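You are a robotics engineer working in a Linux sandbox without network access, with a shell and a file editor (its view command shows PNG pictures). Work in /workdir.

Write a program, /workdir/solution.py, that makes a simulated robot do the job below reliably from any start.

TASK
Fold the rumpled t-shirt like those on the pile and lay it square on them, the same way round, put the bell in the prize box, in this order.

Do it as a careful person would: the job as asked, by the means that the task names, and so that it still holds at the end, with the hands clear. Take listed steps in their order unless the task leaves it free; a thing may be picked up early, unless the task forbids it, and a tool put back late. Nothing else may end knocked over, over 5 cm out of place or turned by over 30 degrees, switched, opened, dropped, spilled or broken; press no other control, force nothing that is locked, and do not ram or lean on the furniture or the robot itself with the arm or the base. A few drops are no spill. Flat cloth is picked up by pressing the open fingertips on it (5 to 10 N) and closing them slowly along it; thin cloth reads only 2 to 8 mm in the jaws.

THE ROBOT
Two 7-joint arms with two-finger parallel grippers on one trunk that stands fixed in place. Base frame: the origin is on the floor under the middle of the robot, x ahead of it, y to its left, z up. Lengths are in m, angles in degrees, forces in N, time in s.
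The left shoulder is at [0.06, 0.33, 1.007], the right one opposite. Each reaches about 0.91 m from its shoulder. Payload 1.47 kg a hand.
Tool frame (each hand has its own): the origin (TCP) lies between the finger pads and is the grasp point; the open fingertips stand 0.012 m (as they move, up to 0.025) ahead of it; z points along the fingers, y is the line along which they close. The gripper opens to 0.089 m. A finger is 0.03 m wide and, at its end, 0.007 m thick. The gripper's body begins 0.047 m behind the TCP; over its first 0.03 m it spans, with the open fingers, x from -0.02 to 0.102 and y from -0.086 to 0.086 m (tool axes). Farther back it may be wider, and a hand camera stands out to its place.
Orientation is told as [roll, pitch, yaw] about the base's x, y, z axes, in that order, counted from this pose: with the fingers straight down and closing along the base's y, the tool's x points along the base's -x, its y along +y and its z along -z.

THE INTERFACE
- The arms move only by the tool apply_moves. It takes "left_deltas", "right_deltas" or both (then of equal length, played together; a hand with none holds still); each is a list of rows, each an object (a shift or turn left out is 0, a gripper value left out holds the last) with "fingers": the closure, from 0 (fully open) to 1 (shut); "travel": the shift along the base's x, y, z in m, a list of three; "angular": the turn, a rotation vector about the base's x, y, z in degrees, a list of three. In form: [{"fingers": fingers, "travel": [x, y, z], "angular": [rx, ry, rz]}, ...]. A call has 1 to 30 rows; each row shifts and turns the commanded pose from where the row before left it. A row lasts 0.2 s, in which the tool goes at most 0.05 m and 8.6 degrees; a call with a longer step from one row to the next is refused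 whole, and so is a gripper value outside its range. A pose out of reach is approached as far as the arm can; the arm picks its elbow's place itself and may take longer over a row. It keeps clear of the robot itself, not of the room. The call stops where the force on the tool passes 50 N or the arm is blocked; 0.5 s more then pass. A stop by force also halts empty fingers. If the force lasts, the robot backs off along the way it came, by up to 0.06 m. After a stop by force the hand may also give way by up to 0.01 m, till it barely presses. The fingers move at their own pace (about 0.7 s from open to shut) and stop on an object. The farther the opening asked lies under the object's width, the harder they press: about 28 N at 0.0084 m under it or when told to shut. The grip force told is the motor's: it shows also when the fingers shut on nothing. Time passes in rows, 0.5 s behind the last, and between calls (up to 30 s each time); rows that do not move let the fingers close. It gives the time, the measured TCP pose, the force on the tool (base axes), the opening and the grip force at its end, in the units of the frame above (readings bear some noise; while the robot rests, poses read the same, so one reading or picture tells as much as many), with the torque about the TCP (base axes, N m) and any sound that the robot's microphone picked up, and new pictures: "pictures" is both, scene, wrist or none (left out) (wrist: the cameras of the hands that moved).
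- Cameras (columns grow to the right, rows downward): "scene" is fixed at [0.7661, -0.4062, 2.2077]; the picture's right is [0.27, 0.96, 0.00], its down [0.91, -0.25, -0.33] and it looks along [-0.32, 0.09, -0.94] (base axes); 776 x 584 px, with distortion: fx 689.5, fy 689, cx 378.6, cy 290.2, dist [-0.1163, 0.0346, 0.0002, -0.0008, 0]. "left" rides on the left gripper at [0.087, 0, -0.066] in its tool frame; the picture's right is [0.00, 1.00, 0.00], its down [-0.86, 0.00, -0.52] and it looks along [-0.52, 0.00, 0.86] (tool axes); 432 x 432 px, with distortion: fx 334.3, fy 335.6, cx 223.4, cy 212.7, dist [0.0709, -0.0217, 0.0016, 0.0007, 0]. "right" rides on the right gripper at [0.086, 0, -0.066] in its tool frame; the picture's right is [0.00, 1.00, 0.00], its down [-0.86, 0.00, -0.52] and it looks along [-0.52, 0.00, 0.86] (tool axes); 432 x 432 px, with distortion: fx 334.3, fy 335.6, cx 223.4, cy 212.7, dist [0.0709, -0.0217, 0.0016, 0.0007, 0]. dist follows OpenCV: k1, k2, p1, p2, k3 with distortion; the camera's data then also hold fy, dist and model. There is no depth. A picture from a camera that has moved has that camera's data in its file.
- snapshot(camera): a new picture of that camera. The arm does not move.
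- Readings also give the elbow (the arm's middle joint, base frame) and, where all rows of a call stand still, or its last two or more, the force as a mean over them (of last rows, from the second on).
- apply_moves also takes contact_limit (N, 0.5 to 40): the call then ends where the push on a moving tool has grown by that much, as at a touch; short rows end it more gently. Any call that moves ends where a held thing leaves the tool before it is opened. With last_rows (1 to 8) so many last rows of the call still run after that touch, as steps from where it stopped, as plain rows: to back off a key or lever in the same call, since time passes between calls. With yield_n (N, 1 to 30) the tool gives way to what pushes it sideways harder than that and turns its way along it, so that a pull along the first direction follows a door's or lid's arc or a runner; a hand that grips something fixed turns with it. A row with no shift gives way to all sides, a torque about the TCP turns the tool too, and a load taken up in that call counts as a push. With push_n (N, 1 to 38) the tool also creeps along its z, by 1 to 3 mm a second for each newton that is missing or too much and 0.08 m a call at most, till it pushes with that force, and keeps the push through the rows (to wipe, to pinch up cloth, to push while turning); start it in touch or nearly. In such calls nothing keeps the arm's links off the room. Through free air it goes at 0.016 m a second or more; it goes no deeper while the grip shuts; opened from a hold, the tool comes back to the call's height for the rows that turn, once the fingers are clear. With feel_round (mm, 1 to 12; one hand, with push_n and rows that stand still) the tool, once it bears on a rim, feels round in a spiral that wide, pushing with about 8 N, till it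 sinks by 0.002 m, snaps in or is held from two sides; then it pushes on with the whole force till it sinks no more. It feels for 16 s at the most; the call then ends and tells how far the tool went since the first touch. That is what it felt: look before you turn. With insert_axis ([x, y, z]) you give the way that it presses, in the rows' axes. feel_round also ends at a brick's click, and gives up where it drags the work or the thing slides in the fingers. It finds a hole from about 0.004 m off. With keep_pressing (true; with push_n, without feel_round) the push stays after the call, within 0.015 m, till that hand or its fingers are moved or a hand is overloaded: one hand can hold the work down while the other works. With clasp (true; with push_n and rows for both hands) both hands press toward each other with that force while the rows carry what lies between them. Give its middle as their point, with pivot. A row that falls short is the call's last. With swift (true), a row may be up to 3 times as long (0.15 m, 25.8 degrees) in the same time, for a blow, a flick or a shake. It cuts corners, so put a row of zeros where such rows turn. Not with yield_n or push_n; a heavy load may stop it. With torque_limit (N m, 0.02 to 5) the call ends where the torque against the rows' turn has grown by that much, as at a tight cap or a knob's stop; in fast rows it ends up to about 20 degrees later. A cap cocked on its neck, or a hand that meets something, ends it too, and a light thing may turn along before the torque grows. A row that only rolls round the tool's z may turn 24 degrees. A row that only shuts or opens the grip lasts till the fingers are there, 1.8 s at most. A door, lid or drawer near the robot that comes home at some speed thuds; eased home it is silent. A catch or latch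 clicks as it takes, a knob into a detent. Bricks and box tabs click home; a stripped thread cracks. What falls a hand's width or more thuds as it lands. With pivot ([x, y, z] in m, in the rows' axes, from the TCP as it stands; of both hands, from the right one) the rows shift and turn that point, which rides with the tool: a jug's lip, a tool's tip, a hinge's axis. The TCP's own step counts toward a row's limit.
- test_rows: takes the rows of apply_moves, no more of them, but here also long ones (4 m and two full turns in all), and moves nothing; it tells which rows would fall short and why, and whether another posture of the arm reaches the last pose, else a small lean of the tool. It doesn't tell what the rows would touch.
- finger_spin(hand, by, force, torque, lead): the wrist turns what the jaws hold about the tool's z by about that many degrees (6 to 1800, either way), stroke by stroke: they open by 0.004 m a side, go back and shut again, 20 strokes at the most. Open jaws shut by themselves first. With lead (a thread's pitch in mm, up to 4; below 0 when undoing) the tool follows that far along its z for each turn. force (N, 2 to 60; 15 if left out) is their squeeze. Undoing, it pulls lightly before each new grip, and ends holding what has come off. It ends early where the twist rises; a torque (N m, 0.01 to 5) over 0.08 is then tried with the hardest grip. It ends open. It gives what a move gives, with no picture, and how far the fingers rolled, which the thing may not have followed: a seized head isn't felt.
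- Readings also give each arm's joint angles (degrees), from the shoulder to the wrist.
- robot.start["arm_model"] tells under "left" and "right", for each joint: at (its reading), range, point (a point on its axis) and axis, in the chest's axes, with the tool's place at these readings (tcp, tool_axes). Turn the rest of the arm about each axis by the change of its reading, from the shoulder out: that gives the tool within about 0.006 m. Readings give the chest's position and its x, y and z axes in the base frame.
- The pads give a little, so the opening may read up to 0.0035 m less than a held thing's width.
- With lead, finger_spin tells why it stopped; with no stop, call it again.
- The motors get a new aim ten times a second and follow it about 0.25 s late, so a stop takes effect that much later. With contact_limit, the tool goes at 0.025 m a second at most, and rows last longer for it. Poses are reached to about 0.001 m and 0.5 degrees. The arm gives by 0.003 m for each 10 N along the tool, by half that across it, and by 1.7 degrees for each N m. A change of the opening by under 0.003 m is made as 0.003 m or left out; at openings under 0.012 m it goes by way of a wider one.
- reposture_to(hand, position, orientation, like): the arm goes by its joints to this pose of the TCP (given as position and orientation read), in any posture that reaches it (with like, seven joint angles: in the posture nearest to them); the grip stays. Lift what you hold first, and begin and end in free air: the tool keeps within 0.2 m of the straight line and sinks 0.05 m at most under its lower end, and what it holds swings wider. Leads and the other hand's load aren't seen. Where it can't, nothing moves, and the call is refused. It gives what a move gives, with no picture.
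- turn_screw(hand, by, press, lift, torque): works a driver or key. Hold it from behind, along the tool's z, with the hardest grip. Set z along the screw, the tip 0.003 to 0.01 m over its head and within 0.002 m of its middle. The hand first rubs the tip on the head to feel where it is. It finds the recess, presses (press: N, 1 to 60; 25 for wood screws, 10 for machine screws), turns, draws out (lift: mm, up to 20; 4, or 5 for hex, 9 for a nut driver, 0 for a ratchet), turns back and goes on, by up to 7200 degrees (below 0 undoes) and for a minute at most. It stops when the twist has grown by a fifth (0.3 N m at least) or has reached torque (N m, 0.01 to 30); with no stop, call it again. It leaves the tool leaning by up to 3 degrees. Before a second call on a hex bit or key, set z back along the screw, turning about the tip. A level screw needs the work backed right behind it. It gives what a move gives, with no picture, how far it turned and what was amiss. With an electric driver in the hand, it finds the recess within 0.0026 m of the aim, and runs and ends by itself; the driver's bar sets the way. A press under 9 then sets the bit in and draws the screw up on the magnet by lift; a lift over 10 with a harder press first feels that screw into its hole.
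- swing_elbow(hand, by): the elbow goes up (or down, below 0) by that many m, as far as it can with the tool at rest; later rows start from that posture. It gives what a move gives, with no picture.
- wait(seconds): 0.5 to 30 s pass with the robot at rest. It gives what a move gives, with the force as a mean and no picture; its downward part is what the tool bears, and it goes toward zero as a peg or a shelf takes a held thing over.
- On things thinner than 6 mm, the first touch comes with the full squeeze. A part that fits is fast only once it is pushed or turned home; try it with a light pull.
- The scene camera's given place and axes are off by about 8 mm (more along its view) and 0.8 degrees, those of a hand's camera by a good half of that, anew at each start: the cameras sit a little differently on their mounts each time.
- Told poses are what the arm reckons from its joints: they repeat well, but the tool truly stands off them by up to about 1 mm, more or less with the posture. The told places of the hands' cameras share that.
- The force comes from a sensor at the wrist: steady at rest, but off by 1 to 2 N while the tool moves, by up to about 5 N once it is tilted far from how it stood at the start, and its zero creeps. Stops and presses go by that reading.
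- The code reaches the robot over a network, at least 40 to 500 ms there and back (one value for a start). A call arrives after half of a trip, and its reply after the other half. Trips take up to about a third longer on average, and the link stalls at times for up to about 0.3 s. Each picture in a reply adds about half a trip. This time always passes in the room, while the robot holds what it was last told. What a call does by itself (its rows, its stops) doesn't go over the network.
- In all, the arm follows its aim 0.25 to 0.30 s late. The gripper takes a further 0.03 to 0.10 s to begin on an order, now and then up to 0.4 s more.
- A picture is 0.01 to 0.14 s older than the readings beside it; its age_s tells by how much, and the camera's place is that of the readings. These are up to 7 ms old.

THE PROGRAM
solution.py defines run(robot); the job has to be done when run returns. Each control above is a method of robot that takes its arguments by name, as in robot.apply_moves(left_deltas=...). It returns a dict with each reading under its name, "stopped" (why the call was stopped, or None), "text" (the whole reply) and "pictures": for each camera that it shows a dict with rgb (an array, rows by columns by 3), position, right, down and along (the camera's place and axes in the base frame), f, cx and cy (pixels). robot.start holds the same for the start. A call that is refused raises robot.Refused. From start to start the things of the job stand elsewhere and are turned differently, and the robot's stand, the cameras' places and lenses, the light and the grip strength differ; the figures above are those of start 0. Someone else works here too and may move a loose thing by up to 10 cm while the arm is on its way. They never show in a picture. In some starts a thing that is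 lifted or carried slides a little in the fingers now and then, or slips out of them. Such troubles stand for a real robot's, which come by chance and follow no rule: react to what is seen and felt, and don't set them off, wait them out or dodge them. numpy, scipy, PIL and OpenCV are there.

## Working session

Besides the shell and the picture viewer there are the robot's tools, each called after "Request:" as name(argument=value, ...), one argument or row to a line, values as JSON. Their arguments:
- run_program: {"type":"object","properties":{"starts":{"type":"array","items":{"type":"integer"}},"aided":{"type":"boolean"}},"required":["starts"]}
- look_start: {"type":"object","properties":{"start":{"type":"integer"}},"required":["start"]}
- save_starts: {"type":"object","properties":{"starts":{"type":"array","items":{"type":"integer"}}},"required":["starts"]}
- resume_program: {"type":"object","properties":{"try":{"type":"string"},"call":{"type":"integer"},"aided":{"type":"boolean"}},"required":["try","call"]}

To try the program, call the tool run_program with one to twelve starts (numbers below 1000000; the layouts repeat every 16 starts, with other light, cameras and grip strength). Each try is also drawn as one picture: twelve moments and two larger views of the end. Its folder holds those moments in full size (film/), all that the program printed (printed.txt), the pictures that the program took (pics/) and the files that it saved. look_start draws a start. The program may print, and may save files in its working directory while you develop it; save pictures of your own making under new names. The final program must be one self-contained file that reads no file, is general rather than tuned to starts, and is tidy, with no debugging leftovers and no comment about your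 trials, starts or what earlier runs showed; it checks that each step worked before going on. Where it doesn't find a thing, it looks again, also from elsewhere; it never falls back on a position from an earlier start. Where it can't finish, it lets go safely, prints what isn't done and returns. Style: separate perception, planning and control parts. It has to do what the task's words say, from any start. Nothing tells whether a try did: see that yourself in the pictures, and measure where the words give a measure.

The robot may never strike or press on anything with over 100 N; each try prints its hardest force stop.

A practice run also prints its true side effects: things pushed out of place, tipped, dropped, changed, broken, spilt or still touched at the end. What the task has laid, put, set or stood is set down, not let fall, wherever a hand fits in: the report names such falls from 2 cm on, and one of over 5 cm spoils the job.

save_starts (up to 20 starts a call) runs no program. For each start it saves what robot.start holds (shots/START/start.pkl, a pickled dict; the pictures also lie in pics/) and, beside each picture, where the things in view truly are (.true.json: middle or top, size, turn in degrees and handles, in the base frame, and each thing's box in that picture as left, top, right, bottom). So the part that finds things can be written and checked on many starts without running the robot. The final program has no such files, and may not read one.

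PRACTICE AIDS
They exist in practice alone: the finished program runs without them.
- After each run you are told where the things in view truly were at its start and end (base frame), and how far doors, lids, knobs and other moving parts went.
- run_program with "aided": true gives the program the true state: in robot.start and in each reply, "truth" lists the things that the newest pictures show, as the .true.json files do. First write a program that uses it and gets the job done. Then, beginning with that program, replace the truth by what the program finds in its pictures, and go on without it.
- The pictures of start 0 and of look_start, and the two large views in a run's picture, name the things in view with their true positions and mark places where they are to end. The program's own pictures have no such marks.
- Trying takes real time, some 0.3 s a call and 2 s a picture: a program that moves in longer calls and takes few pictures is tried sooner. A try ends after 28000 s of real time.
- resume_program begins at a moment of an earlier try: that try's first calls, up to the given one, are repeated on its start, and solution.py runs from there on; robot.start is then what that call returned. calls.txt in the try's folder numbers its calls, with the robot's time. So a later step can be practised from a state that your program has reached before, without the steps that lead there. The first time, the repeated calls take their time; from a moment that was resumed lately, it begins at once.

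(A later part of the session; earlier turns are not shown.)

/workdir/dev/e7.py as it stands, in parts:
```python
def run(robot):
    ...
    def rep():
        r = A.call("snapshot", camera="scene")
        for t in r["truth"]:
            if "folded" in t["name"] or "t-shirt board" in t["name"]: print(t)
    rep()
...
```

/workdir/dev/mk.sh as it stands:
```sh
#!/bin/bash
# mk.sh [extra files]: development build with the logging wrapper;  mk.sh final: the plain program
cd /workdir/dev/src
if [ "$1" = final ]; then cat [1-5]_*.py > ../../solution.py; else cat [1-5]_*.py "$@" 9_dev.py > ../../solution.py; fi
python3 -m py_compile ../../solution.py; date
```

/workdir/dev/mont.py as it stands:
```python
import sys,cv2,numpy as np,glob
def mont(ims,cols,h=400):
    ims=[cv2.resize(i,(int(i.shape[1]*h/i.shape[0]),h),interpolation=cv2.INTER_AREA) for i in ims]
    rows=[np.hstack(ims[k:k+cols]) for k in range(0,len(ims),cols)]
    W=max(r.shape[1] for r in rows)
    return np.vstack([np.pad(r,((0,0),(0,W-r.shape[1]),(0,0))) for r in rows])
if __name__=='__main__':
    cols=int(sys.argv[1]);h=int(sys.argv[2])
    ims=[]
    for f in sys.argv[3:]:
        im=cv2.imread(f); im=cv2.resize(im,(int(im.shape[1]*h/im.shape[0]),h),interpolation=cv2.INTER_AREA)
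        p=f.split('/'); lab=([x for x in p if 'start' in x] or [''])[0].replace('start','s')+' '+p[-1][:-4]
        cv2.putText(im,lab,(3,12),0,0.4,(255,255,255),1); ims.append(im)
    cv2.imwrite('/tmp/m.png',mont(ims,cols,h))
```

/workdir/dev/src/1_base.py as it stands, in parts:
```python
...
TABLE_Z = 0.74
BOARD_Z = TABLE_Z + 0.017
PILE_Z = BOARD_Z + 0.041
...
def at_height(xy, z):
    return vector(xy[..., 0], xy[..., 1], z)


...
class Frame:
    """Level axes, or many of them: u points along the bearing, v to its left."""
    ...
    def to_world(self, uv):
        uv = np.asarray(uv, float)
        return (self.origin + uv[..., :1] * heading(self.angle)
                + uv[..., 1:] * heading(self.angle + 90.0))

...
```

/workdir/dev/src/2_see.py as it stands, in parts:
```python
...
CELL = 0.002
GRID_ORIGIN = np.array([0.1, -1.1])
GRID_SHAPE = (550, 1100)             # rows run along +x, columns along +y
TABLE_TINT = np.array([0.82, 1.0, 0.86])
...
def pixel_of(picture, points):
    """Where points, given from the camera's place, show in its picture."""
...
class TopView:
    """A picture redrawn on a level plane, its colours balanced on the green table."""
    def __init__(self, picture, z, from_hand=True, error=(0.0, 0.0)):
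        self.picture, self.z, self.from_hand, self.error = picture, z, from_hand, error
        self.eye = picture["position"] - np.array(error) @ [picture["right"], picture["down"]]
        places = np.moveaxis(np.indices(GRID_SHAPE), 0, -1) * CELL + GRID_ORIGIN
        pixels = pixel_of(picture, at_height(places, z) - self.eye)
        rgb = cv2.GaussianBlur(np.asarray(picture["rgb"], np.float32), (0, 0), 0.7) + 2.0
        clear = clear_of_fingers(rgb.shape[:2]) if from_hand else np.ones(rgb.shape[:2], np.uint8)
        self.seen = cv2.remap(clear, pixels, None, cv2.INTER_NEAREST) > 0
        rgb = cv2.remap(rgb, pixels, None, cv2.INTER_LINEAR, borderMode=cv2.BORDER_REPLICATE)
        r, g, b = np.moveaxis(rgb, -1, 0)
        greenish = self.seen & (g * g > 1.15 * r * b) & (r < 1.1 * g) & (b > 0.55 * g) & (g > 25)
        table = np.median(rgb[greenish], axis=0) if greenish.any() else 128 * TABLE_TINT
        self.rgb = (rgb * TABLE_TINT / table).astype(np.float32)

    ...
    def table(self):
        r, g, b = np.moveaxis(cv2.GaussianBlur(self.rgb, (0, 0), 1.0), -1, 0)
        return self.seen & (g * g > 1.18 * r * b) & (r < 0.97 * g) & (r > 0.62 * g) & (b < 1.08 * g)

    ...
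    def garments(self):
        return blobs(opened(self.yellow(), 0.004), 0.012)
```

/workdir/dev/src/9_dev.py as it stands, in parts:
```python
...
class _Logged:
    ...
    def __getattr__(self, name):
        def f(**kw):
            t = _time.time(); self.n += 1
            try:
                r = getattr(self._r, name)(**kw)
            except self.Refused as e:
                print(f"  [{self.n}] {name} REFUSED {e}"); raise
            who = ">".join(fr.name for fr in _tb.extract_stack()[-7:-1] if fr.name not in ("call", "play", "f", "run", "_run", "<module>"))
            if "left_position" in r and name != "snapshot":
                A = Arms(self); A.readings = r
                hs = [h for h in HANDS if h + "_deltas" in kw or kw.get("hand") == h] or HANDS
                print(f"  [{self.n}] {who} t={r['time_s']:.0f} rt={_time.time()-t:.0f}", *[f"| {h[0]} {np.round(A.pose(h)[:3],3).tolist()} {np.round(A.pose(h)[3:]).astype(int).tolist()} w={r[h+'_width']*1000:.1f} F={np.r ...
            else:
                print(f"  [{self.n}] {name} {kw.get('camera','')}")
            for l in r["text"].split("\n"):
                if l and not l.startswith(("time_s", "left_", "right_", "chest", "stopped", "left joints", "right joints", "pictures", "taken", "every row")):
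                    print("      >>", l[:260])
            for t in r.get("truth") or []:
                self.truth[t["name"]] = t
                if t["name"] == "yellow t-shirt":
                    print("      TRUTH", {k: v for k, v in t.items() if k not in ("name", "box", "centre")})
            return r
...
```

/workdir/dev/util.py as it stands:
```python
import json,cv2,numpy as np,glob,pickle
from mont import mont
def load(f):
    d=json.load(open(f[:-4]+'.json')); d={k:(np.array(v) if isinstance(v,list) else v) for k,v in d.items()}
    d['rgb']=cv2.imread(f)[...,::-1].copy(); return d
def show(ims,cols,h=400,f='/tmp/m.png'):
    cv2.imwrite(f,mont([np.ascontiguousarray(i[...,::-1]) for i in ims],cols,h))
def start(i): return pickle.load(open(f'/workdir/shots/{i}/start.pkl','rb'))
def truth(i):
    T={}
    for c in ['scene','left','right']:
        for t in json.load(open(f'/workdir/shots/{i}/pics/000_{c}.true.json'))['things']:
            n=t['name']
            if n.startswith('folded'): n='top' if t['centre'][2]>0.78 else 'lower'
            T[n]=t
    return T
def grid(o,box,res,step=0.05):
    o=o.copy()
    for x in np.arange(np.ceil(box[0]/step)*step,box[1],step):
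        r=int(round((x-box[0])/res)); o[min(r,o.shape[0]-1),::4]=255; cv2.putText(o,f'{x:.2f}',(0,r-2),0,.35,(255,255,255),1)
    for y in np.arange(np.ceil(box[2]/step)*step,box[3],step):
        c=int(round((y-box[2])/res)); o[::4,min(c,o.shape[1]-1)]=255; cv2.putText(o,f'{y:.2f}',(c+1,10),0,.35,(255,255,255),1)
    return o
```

```bash
cd /workdir; cat runs/013_start16/log.txt | cut -c1-260; ls runs/013_start16/pics/*.png; python3 dev/mont.py 6 300 $(for d in runs/013_*; do ls $d/pics/*right.png | tail -3; done)
```

```text
  [1] park>travel>move t=4 rt=6 | l [0.232,0.692,1.075] [65,0,0] w=88.7 F=[-0.1,0.1,0.1] q=[-17,-20,-39,110,-13,86,12] | r [0.229,-0.693,1.076] [-65,0,0] w=88.7 F=[-0.5,0.2,0.5] q=[-63,-15,-1,110,0,84,0] 
      TRUTH {'corners': [[0.487, 0.031, 0.799], [0.555, -0.042, 0.771], [0.702, 0.034, 0.743], [0.635, 0.157, 0.743]], 'top_z': 0.842, 'own_corners': [[0.515, 0.042, 0.741], [0.576, 0.076, 0.741], [0.682, 0.017, 0.741], [0.594, 0.009, 0.741]], 'lies_open': 0.1
  [2] park>straighten_elbow t=7 rt=3 | l [0.231,0.692,1.076] [65,0,0] w=88.7 F=[0.0,-0.2,0.3] q=[-60,-15,-3,111,-1,84,1] 
      TRUTH {'corners': [[0.487, 0.031, 0.799], [0.555, -0.042, 0.771], [0.702, 0.034, 0.743], [0.635, 0.157, 0.743]], 'top_z': 0.842, 'own_corners': [[0.515, 0.042, 0.741], [0.576, 0.076, 0.741], [0.682, 0.017, 0.741], [0.594, 0.009, 0.741]], 'lies_open': 0.1
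  [3] snapshot scene
      TRUTH {'corners': [[0.487, 0.031, 0.799], [0.555, -0.042, 0.771], [0.702, 0.034, 0.743], [0.635, 0.157, 0.743]], 'top_z': 0.842, 'own_corners': [[0.515, 0.042, 0.741], [0.576, 0.076, 0.741], [0.682, 0.017, 0.741], [0.594, 0.009, 0.741]], 'lies_open': 0.1
Frame(origin=array([ 0.54588733, -0.72451373]), angle=2.1610796451568604) [0.23323021 0.21573323] 0.905009273209027
Frame(origin=array([0.57381964, 0.03425582]), angle=31.373004913330078) [0.19070889 0.18446159] 0.7411352099833509
  [4] travel>move t=11 rt=5 | l [0.504,0.1,1.218] [-75,31,0] w=88.7 F=[0.1,-0.2,-0.5] q=[-13,-7,24,88,30,85,-63] | r [0.491,-0.652,1.218] [-84,31,0] w=88.7 F=[0.1,-0.3,0.8] q=[-53,1,28,80,-27,83,59] 
      TRUTH {'corners': [[0.487, 0.031, 0.799], [0.555, -0.042, 0.771], [0.702, 0.034, 0.743], [0.635, 0.157, 0.743]], 'top_z': 0.842, 'own_corners': [[0.515, 0.042, 0.741], [0.576, 0.076, 0.741], [0.682, 0.017, 0.741], [0.594, 0.009, 0.741]], 'lies_open': 0.1
  [5] snapshot left
      TRUTH {'corners': [[0.487, 0.031, 0.799], [0.555, -0.042, 0.771], [0.702, 0.034, 0.743], [0.635, 0.157, 0.743]], 'top_z': 0.842, 'own_corners': [[0.515, 0.042, 0.741], [0.576, 0.076, 0.741], [0.682, 0.017, 0.741], [0.594, 0.009, 0.741]], 'lies_open': 0.1
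  [6] snapshot right
      TRUTH {'corners': [[0.487, 0.031, 0.799], [0.555, -0.042, 0.771], [0.702, 0.034, 0.743], [0.635, 0.157, 0.743]], 'top_z': 0.842, 'own_corners': [[0.515, 0.042, 0.741], [0.576, 0.076, 0.741], [0.682, 0.017, 0.741], [0.594, 0.009, 0.741]], 'lies_open': 0.1
  [7] travel>move t=15 rt=4 | l [0.486,0.069,1.218] [16,31,0] w=88.7 F=[0.4,-0.5,-0.3] q=[-45,-30,63,90,9,78,36] | r [0.467,-0.683,1.219] [6,31,0] w=88.7 F=[-0.2,-0.1,0.3] q=[-53,1,0,80,27,83,-59] 
      TRUTH {'corners': [[0.487, 0.031, 0.799], [0.555, -0.042, 0.771], [0.702, 0.034, 0.743], [0.635, 0.157, 0.743]], 'top_z': 0.842, 'own_corners': [[0.515, 0.042, 0.741], [0.576, 0.076, 0.741], [0.682, 0.017, 0.741], [0.594, 0.009, 0.741]], 'lies_open': 0.1
  [8] snapshot left
      TRUTH {'corners': [[0.487, 0.031, 0.799], [0.555, -0.042, 0.771], [0.702, 0.034, 0.743], [0.635, 0.157, 0.743]], 'top_z': 0.842, 'own_corners': [[0.515, 0.042, 0.741], [0.576, 0.076, 0.741], [0.682, 0.017, 0.741], [0.594, 0.009, 0.741]], 'lies_open': 0.1
  [9] snapshot right
      TRUTH {'corners': [[0.487, 0.031, 0.799], [0.555, -0.042, 0.771], [0.702, 0.034, 0.743], [0.635, 0.157, 0.743]], 'top_z': 0.842, 'own_corners': [[0.515, 0.042, 0.741], [0.576, 0.076, 0.741], [0.682, 0.017, 0.741], [0.594, 0.009, 0.741]], 'lies_open': 0.1
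  [10] park>travel>move t=20 rt=5 | l [0.231,0.69,1.078] [65,0,0] w=88.7 F=[0.3,-0.1,0.0] q=[-71,-15,5,110,2,85,-1] 
      TRUTH {'corners': [[0.487, 0.031, 0.799], [0.555, -0.042, 0.771], [0.702, 0.034, 0.743], [0.635, 0.157, 0.743]], 'top_z': 0.842, 'own_corners': [[0.515, 0.042, 0.741], [0.576, 0.076, 0.741], [0.682, 0.017, 0.741], [0.594, 0.009, 0.741]], 'lies_open': 0.1
  [11] travel>move t=22 rt=4 | r [0.29,-0.648,1.067] [-54,31,0] w=88.7 F=[0.0,0.2,0.2] q=[-72,-45,14,145,16,49,-13] 
      TRUTH {'corners': [[0.487, 0.031, 0.799], [0.555, -0.042, 0.771], [0.702, 0.034, 0.743], [0.635, 0.157, 0.743]], 'top_z': 0.842, 'own_corners': [[0.515, 0.042, 0.741], [0.576, 0.076, 0.741], [0.682, 0.017, 0.741], [0.594, 0.009, 0.741]], 'lies_open': 0.1
  [12] snapshot right
      TRUTH {'corners': [[0.487, 0.031, 0.799], [0.555, -0.042, 0.771], [0.702, 0.034, 0.743], [0.635, 0.157, 0.743]], 'top_z': 0.842, 'own_corners': [[0.515, 0.042, 0.741], [0.576, 0.076, 0.741], [0.682, 0.017, 0.741], [0.594, 0.009, 0.741]], 'lies_open': 0.1
  [13] travel>move t=25 rt=3 | r [0.325,-0.534,0.92] [-37,0,0] w=88.7 F=[-0.3,-0.1,0.8] q=[-66,-28,26,145,14,61,-12] 
      TRUTH {'corners': [[0.487, 0.031, 0.799], [0.555, -0.042, 0.771], [0.702, 0.034, 0.743], [0.635, 0.157, 0.743]], 'top_z': 0.842, 'own_corners': [[0.515, 0.042, 0.741], [0.576, 0.076, 0.741], [0.682, 0.017, 0.741], [0.594, 0.009, 0.741]], 'lies_open': 0.1
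  [14] snapshot right
      TRUTH {'corners': [[0.487, 0.031, 0.799], [0.555, -0.042, 0.771], [0.702, 0.034, 0.743], [0.635, 0.157, 0.743]], 'top_z': 0.842, 'own_corners': [[0.515, 0.042, 0.741], [0.576, 0.076, 0.741], [0.682, 0.017, 0.741], [0.594, 0.009, 0.741]], 'lies_open': 0.1
END real 42
runs/013_start16/pics/000_left.png
runs/013_start16/pics/000_right.png
runs/013_start16/pics/000_scene.png
runs/013_start16/pics/004_scene.png
runs/013_start16/pics/006_left.png
runs/013_start16/pics/007_right.png
runs/013_start16/pics/010_left.png
runs/013_start16/pics/011_right.png
runs/013_start16/pics/015_right.png
runs/013_start16/pics/017_right.png
```

View /tmp/m.png

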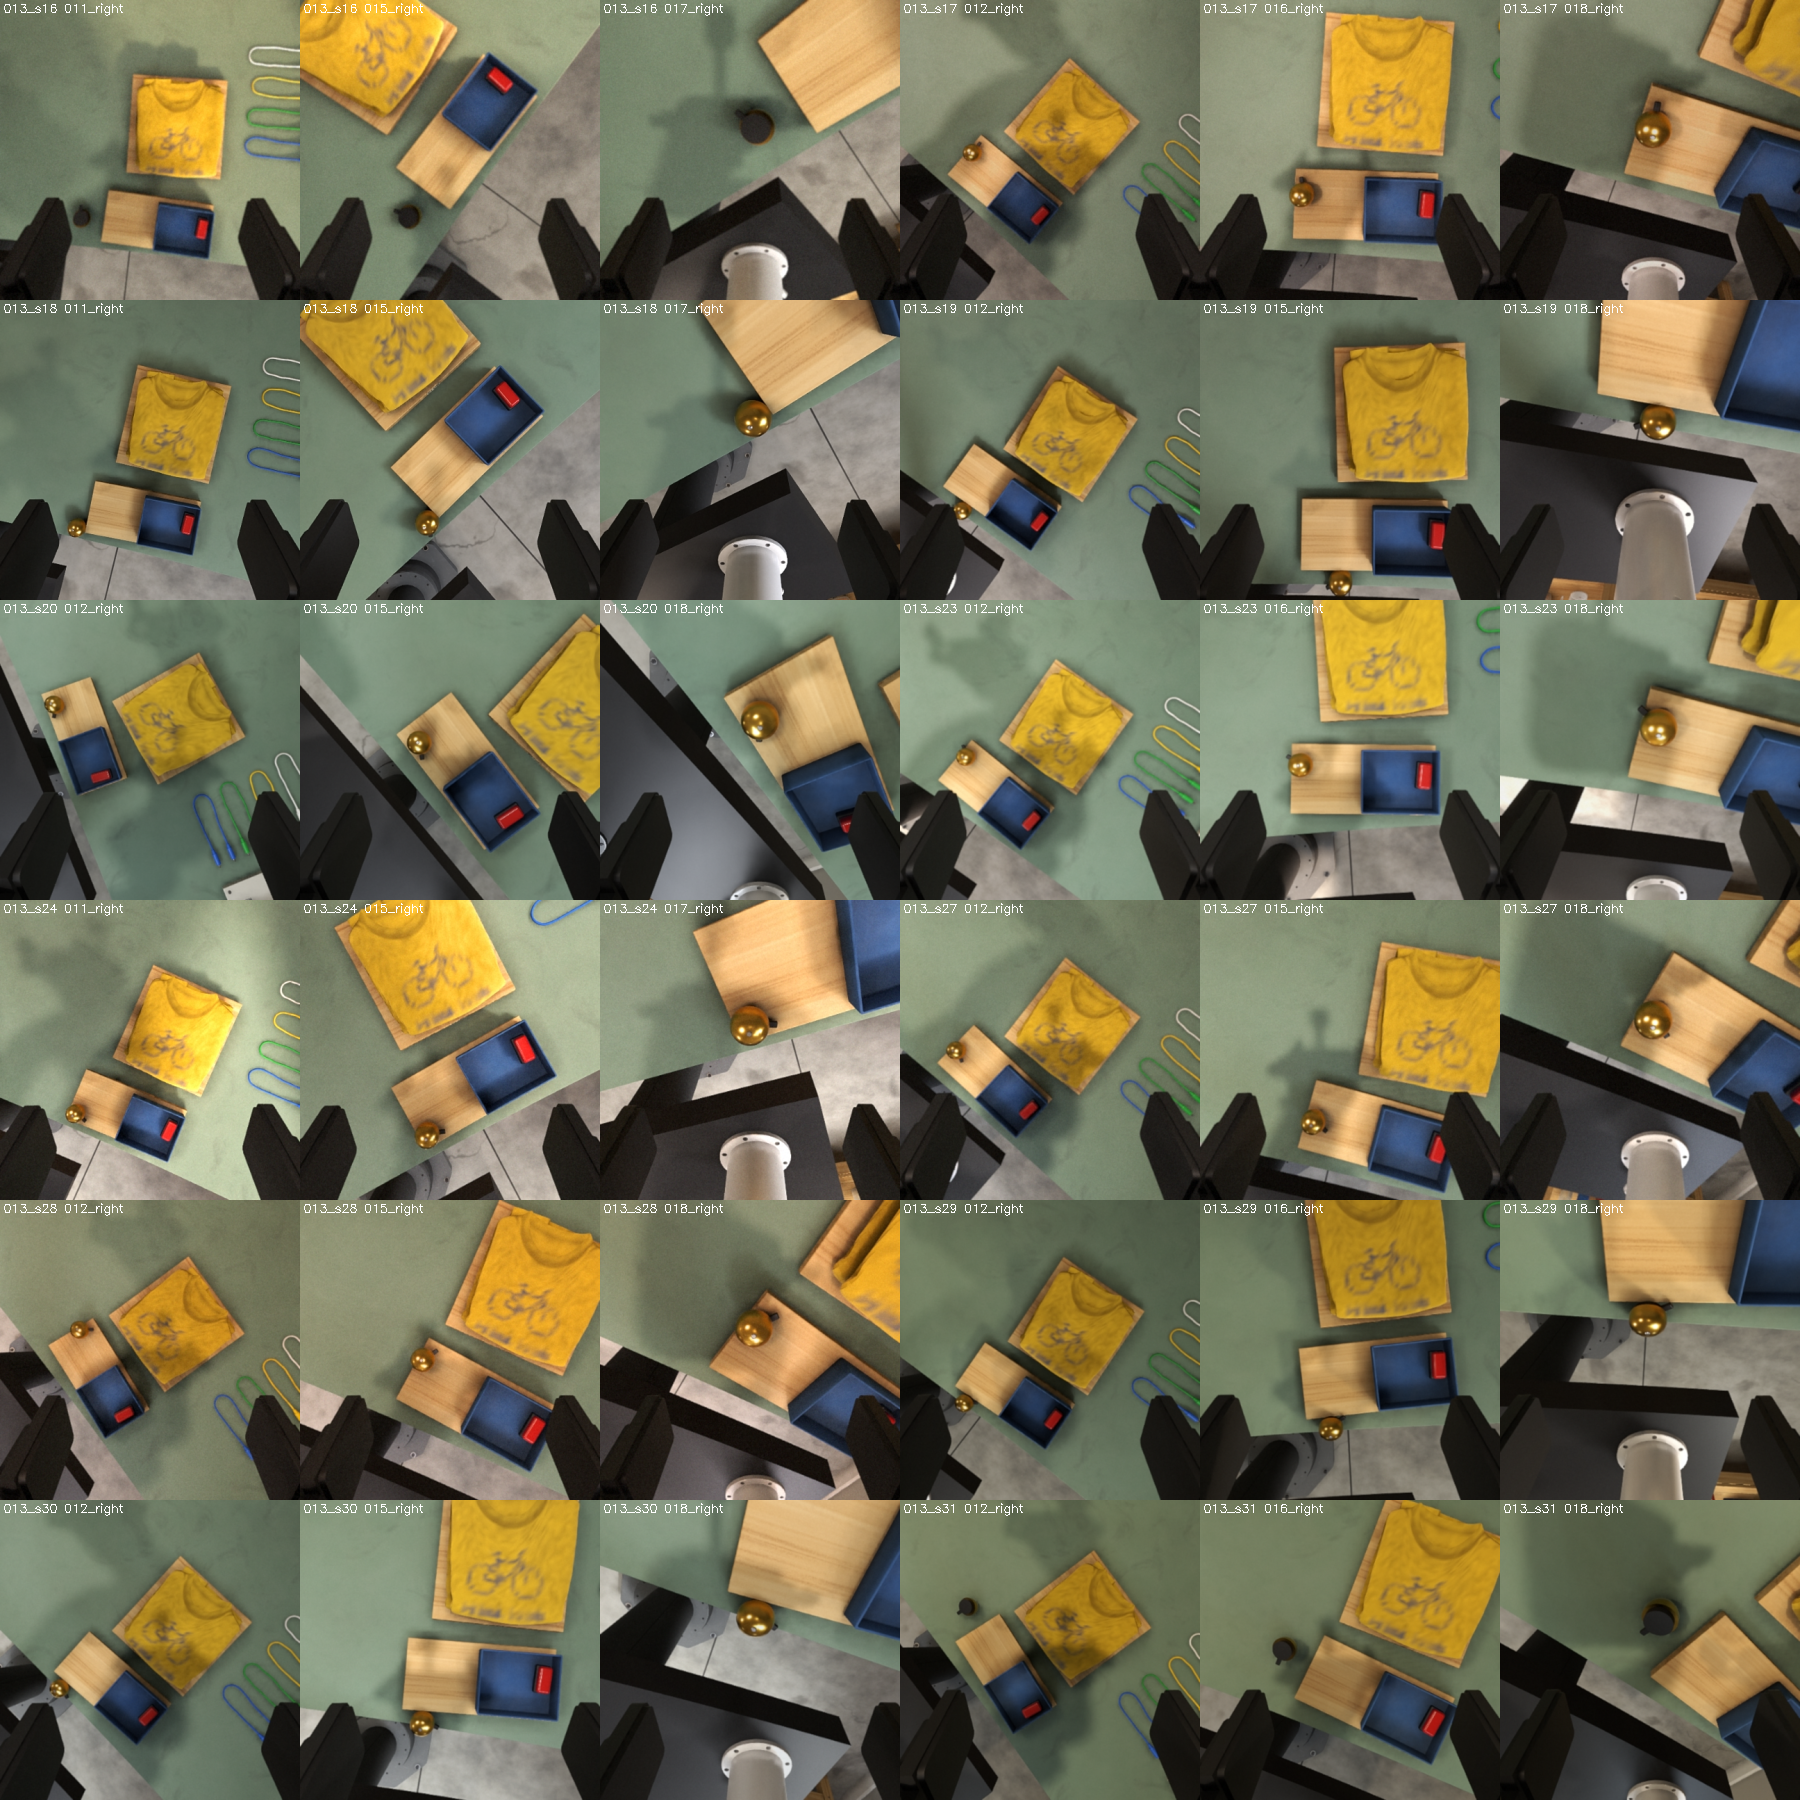

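```bash
cd /workdir; grep -h -E ">>|Trouble|REFUSED" runs/013_*/log.txt | cut -c1-200 | sort | uniq -c; grep -h "\[14\]" runs/013_start19/log.txt
cd dev/src
python3 - <<'E'
s=open('9_dev.py').read()
s=s.replace('''if t["name"] == "yellow t-shirt":''','''if t["name"] == "yellow t-shirt" and name == "snapshot":''')
open('9_dev.py','w').write(s)
E
cat > ../lib.py <<'E'
import glob,sys,os
sys.path.insert(0,'/workdir/dev')
for _f in sorted(glob.glob('/workdir/dev/src/[1-5]_*.py')): exec(compile(open(_f).read(),_f,'exec'))
from util import *
def pics(d,cam): return sorted(f for f in glob.glob(f'{d}/pics/*_{cam}.png') if '/000_' not in f)
def img(v): return np.clip(v.rgb*110*v.seen[...,None],0,255).astype(np.uint8)
def px(xy): return tuple(int(round(a)) for a in ((np.asarray(xy)[:2]-GRID_ORIGIN)/CELL)[::-1])
def crop(im,c,h):
    x,y=px(c); n=int(h/CELL); im=np.pad(im,((n,n),(n,n),(0,0))); return im[y:y+2*n,x:x+2*n][::-1,::-1].copy()
def outline(im,m,col):
    cv2.drawContours(im,cv2.findContours(m.astype(np.uint8),cv2.RETR_LIST,cv2.CHAIN_APPROX_NONE)[0],-1,col,1); return im
def poly(im,p,col,closed=True): cv2.polylines(im,[np.array([px(q) for q in p])],closed,col,1); return im
def dot(im,p,col,r=2): cv2.circle(im,px(p),r,col,-1 if r<4 else 1); return im
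def label(im,t): cv2.putText(im,t,(2,10),0,.35,(255,255,255),1); return im
np.set_printoptions(precision=3,suppress=True,linewidth=170)
E
cat > /tmp/t.py <<'E'
exec(open('/workdir/dev/lib.py').read())
ims=[]
for d in sorted(glob.glob('/workdir/runs/013_*')):
    free=np.zeros(GRID_SHAPE,bool); yel=free.copy()
    for c in ('left','right'):
        for f in pics(d,c)[:2]:
            v=TopView(load(f),TABLE_Z); free|=v.table()
            for g in v.garments(): yel|=g
    s=TopView(load(pics(d,'scene')[0]),TABLE_Z,False)
    im=img(s); outline(im,s.table(),(0,0,255)); outline(im,free,(255,0,0)); outline(im,yel,(255,255,255))
    ims.append(label(im[::-1,::-1].copy(),d[-7:]))
show(ims,3,310)
E
time python3 /tmp/t.py
```

```text
  [14] travel>move t=23 rt=3 | r [0.261,-0.287,0.919] [12,0,0] w=89.0 F=[0.4,-0.3,-0.3] q=[-14,-62,22,163,19,79,-20] 
real	0m8.348s
user	0m7.657s
sys	0m1.184s
```

View /tmp/m.png

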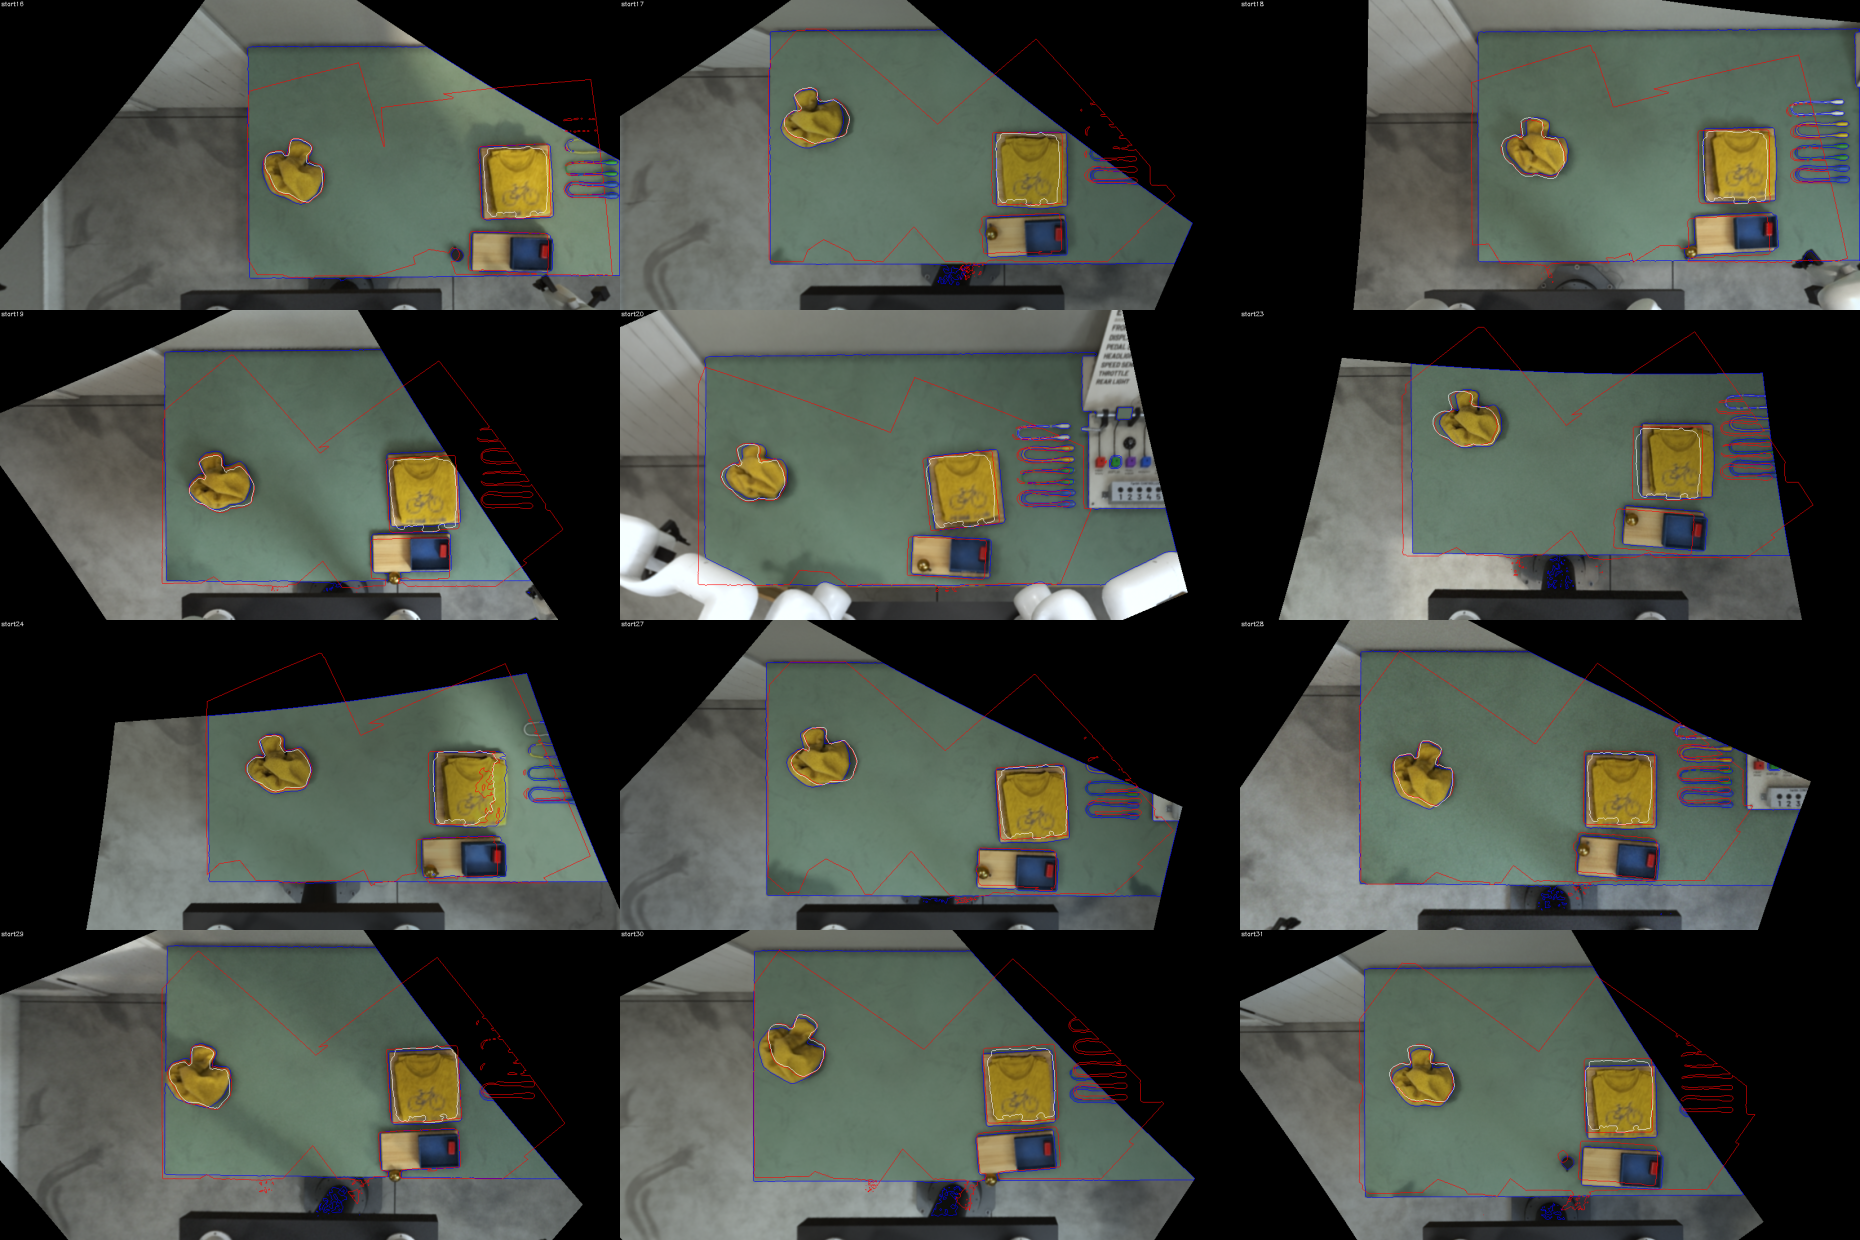

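```bash
cat > /tmp/t.py <<'E'
exec(open('/workdir/dev/lib.py').read())
import matplotlib; matplotlib.use('Agg'); import matplotlib.pyplot as plt
fig,ax=plt.subplots(2,2,figsize=(14,9)); ax=ax.ravel()
for d in sorted(glob.glob('/workdir/runs/013_*')):
    T=pickle.load(open(d+'/truth.pkl','rb'))
    for f in pics(d,'right')[:2]+pics(d,'scene'):
        p=load(f)
        b=T['t-shirt board']; F=Frame(np.array(b['centre'][:2]),b['yaw']+90); pb=T['prize board']; G=Frame(np.array(pb['centre'][:2]),pb['yaw']+90)
        R=np.random.rand(150,2)
        v=TopView(p,TABLE_Z,'scene' not in f)
        for pts,z,c in [(F.to_world(R*[.1,.16]+[0,-.085]),PILE_Z,'orange'),(G.to_world(R*[.09,.05]+[-.045,.03]),BOARD_Z,'brown'),(F.to_world(R*[.08,.5]+[.17,-.15]),TABLE_Z,'g')]+([(F.to_world(R*[.03,.006]+[-.12,-.116]),BOARD_Z,'r')] if 'scene' not in f else []):
            uv=pixel_of(p,at_height(pts,z)-p['position']).astype(int); H,W=p['rgb'].shape[:2]; uv=uv[(uv>0).all(1)&(uv[:,0]<W)&(uv[:,1]<H)]
            im=cv2.GaussianBlur(p['rgb'].astype(np.float32),(0,0),.7)+2
            k=im[uv[:,1],uv[:,0]]
            r,g,bb=np.moveaxis(im,-1,0); t=np.median(im[(g*g>1.15*r*bb)&(r<1.1*g)&(bb>.55*g)&(g>25)],axis=0); n=k*TABLE_TINT/t
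            ax[0].plot(k[:,0],n[:,2]/n[:,1],'.',c=c,ms=2); ax[1].plot(k[:,0],n[:,0]/n[:,1],'.',c=c,ms=2); ax[2].plot(n[:,0]/n[:,1],n[:,2]/n[:,1],'.',c=c,ms=2); ax[3].plot(k[:,1],k[:,0],'.',c=c,ms=2)
for a in ax: a.grid()
plt.tight_layout(); plt.savefig('/tmp/m.png',dpi=80)
E
time python3 /tmp/t.py
```

```text
Traceback (most recent call last):
  File "/tmp/t.py", line 2, in <module>
    import matplotlib; matplotlib.use('Agg'); import matplotlib.pyplot as plt
    ^^^^^^^^^^^^^^^^^
ModuleNotFoundError: No module named 'matplotlib'

real	0m0.496s
user	0m0.656s
sys	0m0.036s
```

View /tmp/m.png

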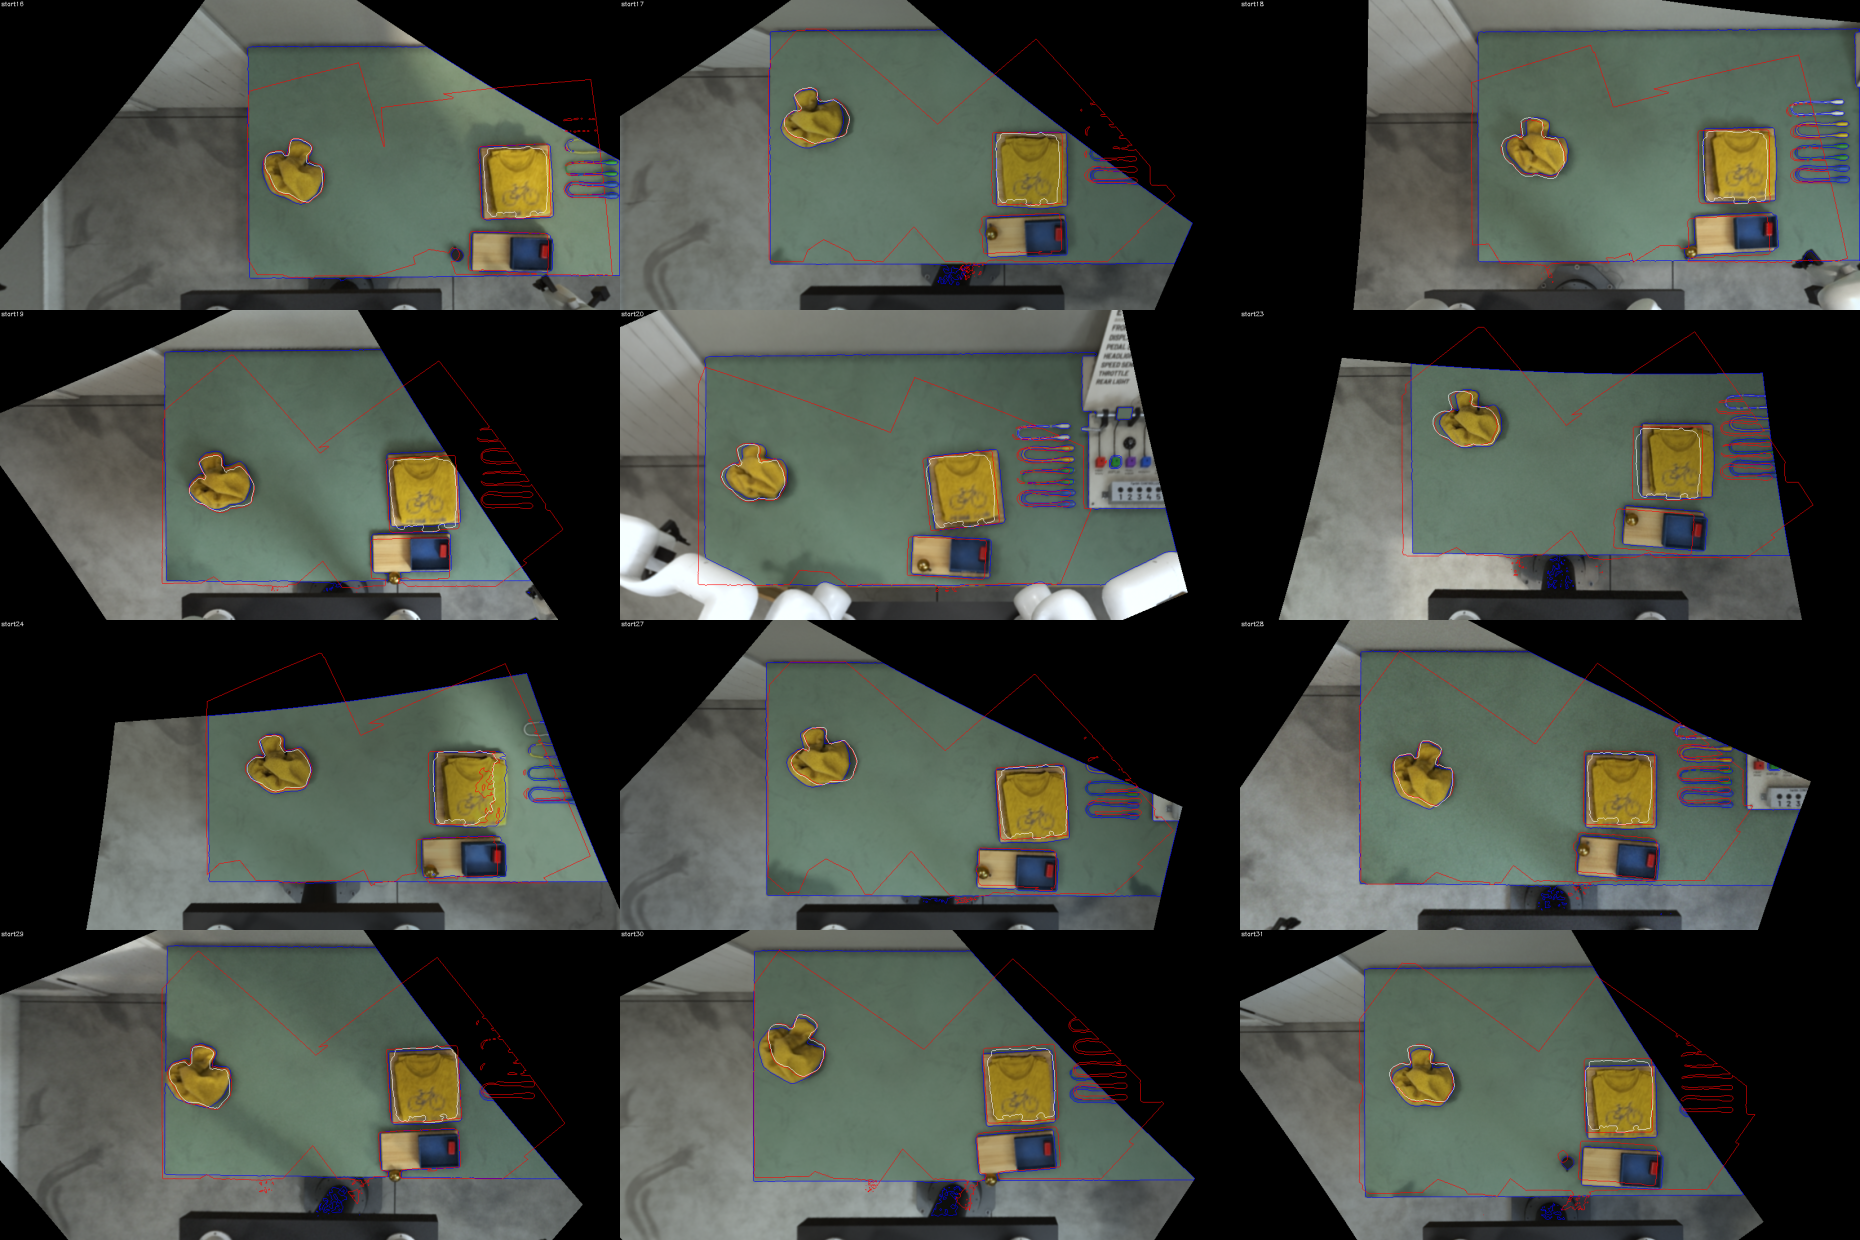

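```bash
cat > /tmp/t.py <<'E'
exec(open('/workdir/dev/lib.py').read())
P=[np.full((450,450,3),255,np.uint8) for _ in range(3)]
def sc(i,x,y,xr,yr,c):
    for a,b in zip(x,y): cv2.circle(P[i],(int((a-xr[0])/(xr[1]-xr[0])*450),int(450-(b-yr[0])/(yr[1]-yr[0])*450)),0,c,-1)
for p in P: p[::45]=200; p[:,::45]=200
for d in sorted(glob.glob('/workdir/runs/013_*')):
    T=pickle.load(open(d+'/truth.pkl','rb'))
    for f in pics(d,'right')[:2]+pics(d,'scene'):
        p=load(f)
        b=T['t-shirt board']; F=Frame(np.array(b['centre'][:2]),b['yaw']+90); pb=T['prize board']; G=Frame(np.array(pb['centre'][:2]),pb['yaw']+90)
        R=np.random.rand(150,2)
        im=cv2.GaussianBlur(p['rgb'].astype(np.float32),(0,0),.7)+2
        r,g,bb=np.moveaxis(im,-1,0); t=np.median(im[(g*g>1.15*r*bb)&(r<1.1*g)&(bb>.55*g)&(g>25)],axis=0)
        for pts,z,c in [(F.to_world(R*[.08,.14]+[0,-.075]),PILE_Z,(255,160,0)),(G.to_world(R*[.08,.04]+[-.04,.03]),BOARD_Z,(120,0,0)),(F.to_world(R*[.08,.5]+[.17,-.1]),TABLE_Z,(0,130,0))]:
            uv=pixel_of(p,at_height(pts,z)-p['position']).astype(int); H,W=p['rgb'].shape[:2]; uv=uv[(uv>0).all(1)&(uv[:,0]<W)&(uv[:,1]<H)]
            k=im[uv[:,1],uv[:,0]]; n=k*TABLE_TINT/t
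            sc(0,k[:,1],n[:,2]/n[:,1],(0,300),(0,1),c); sc(1,k[:,1],n[:,0]/n[:,1],(0,300),(.6,1.6),c); sc(2,n[:,0]/n[:,1],n[:,2]/n[:,1],(.6,1.6),(0,1),c)
show(P,3,450)
E
python3 /tmp/t.py || rm /tmp/m.png
```

```text
(no output)
```

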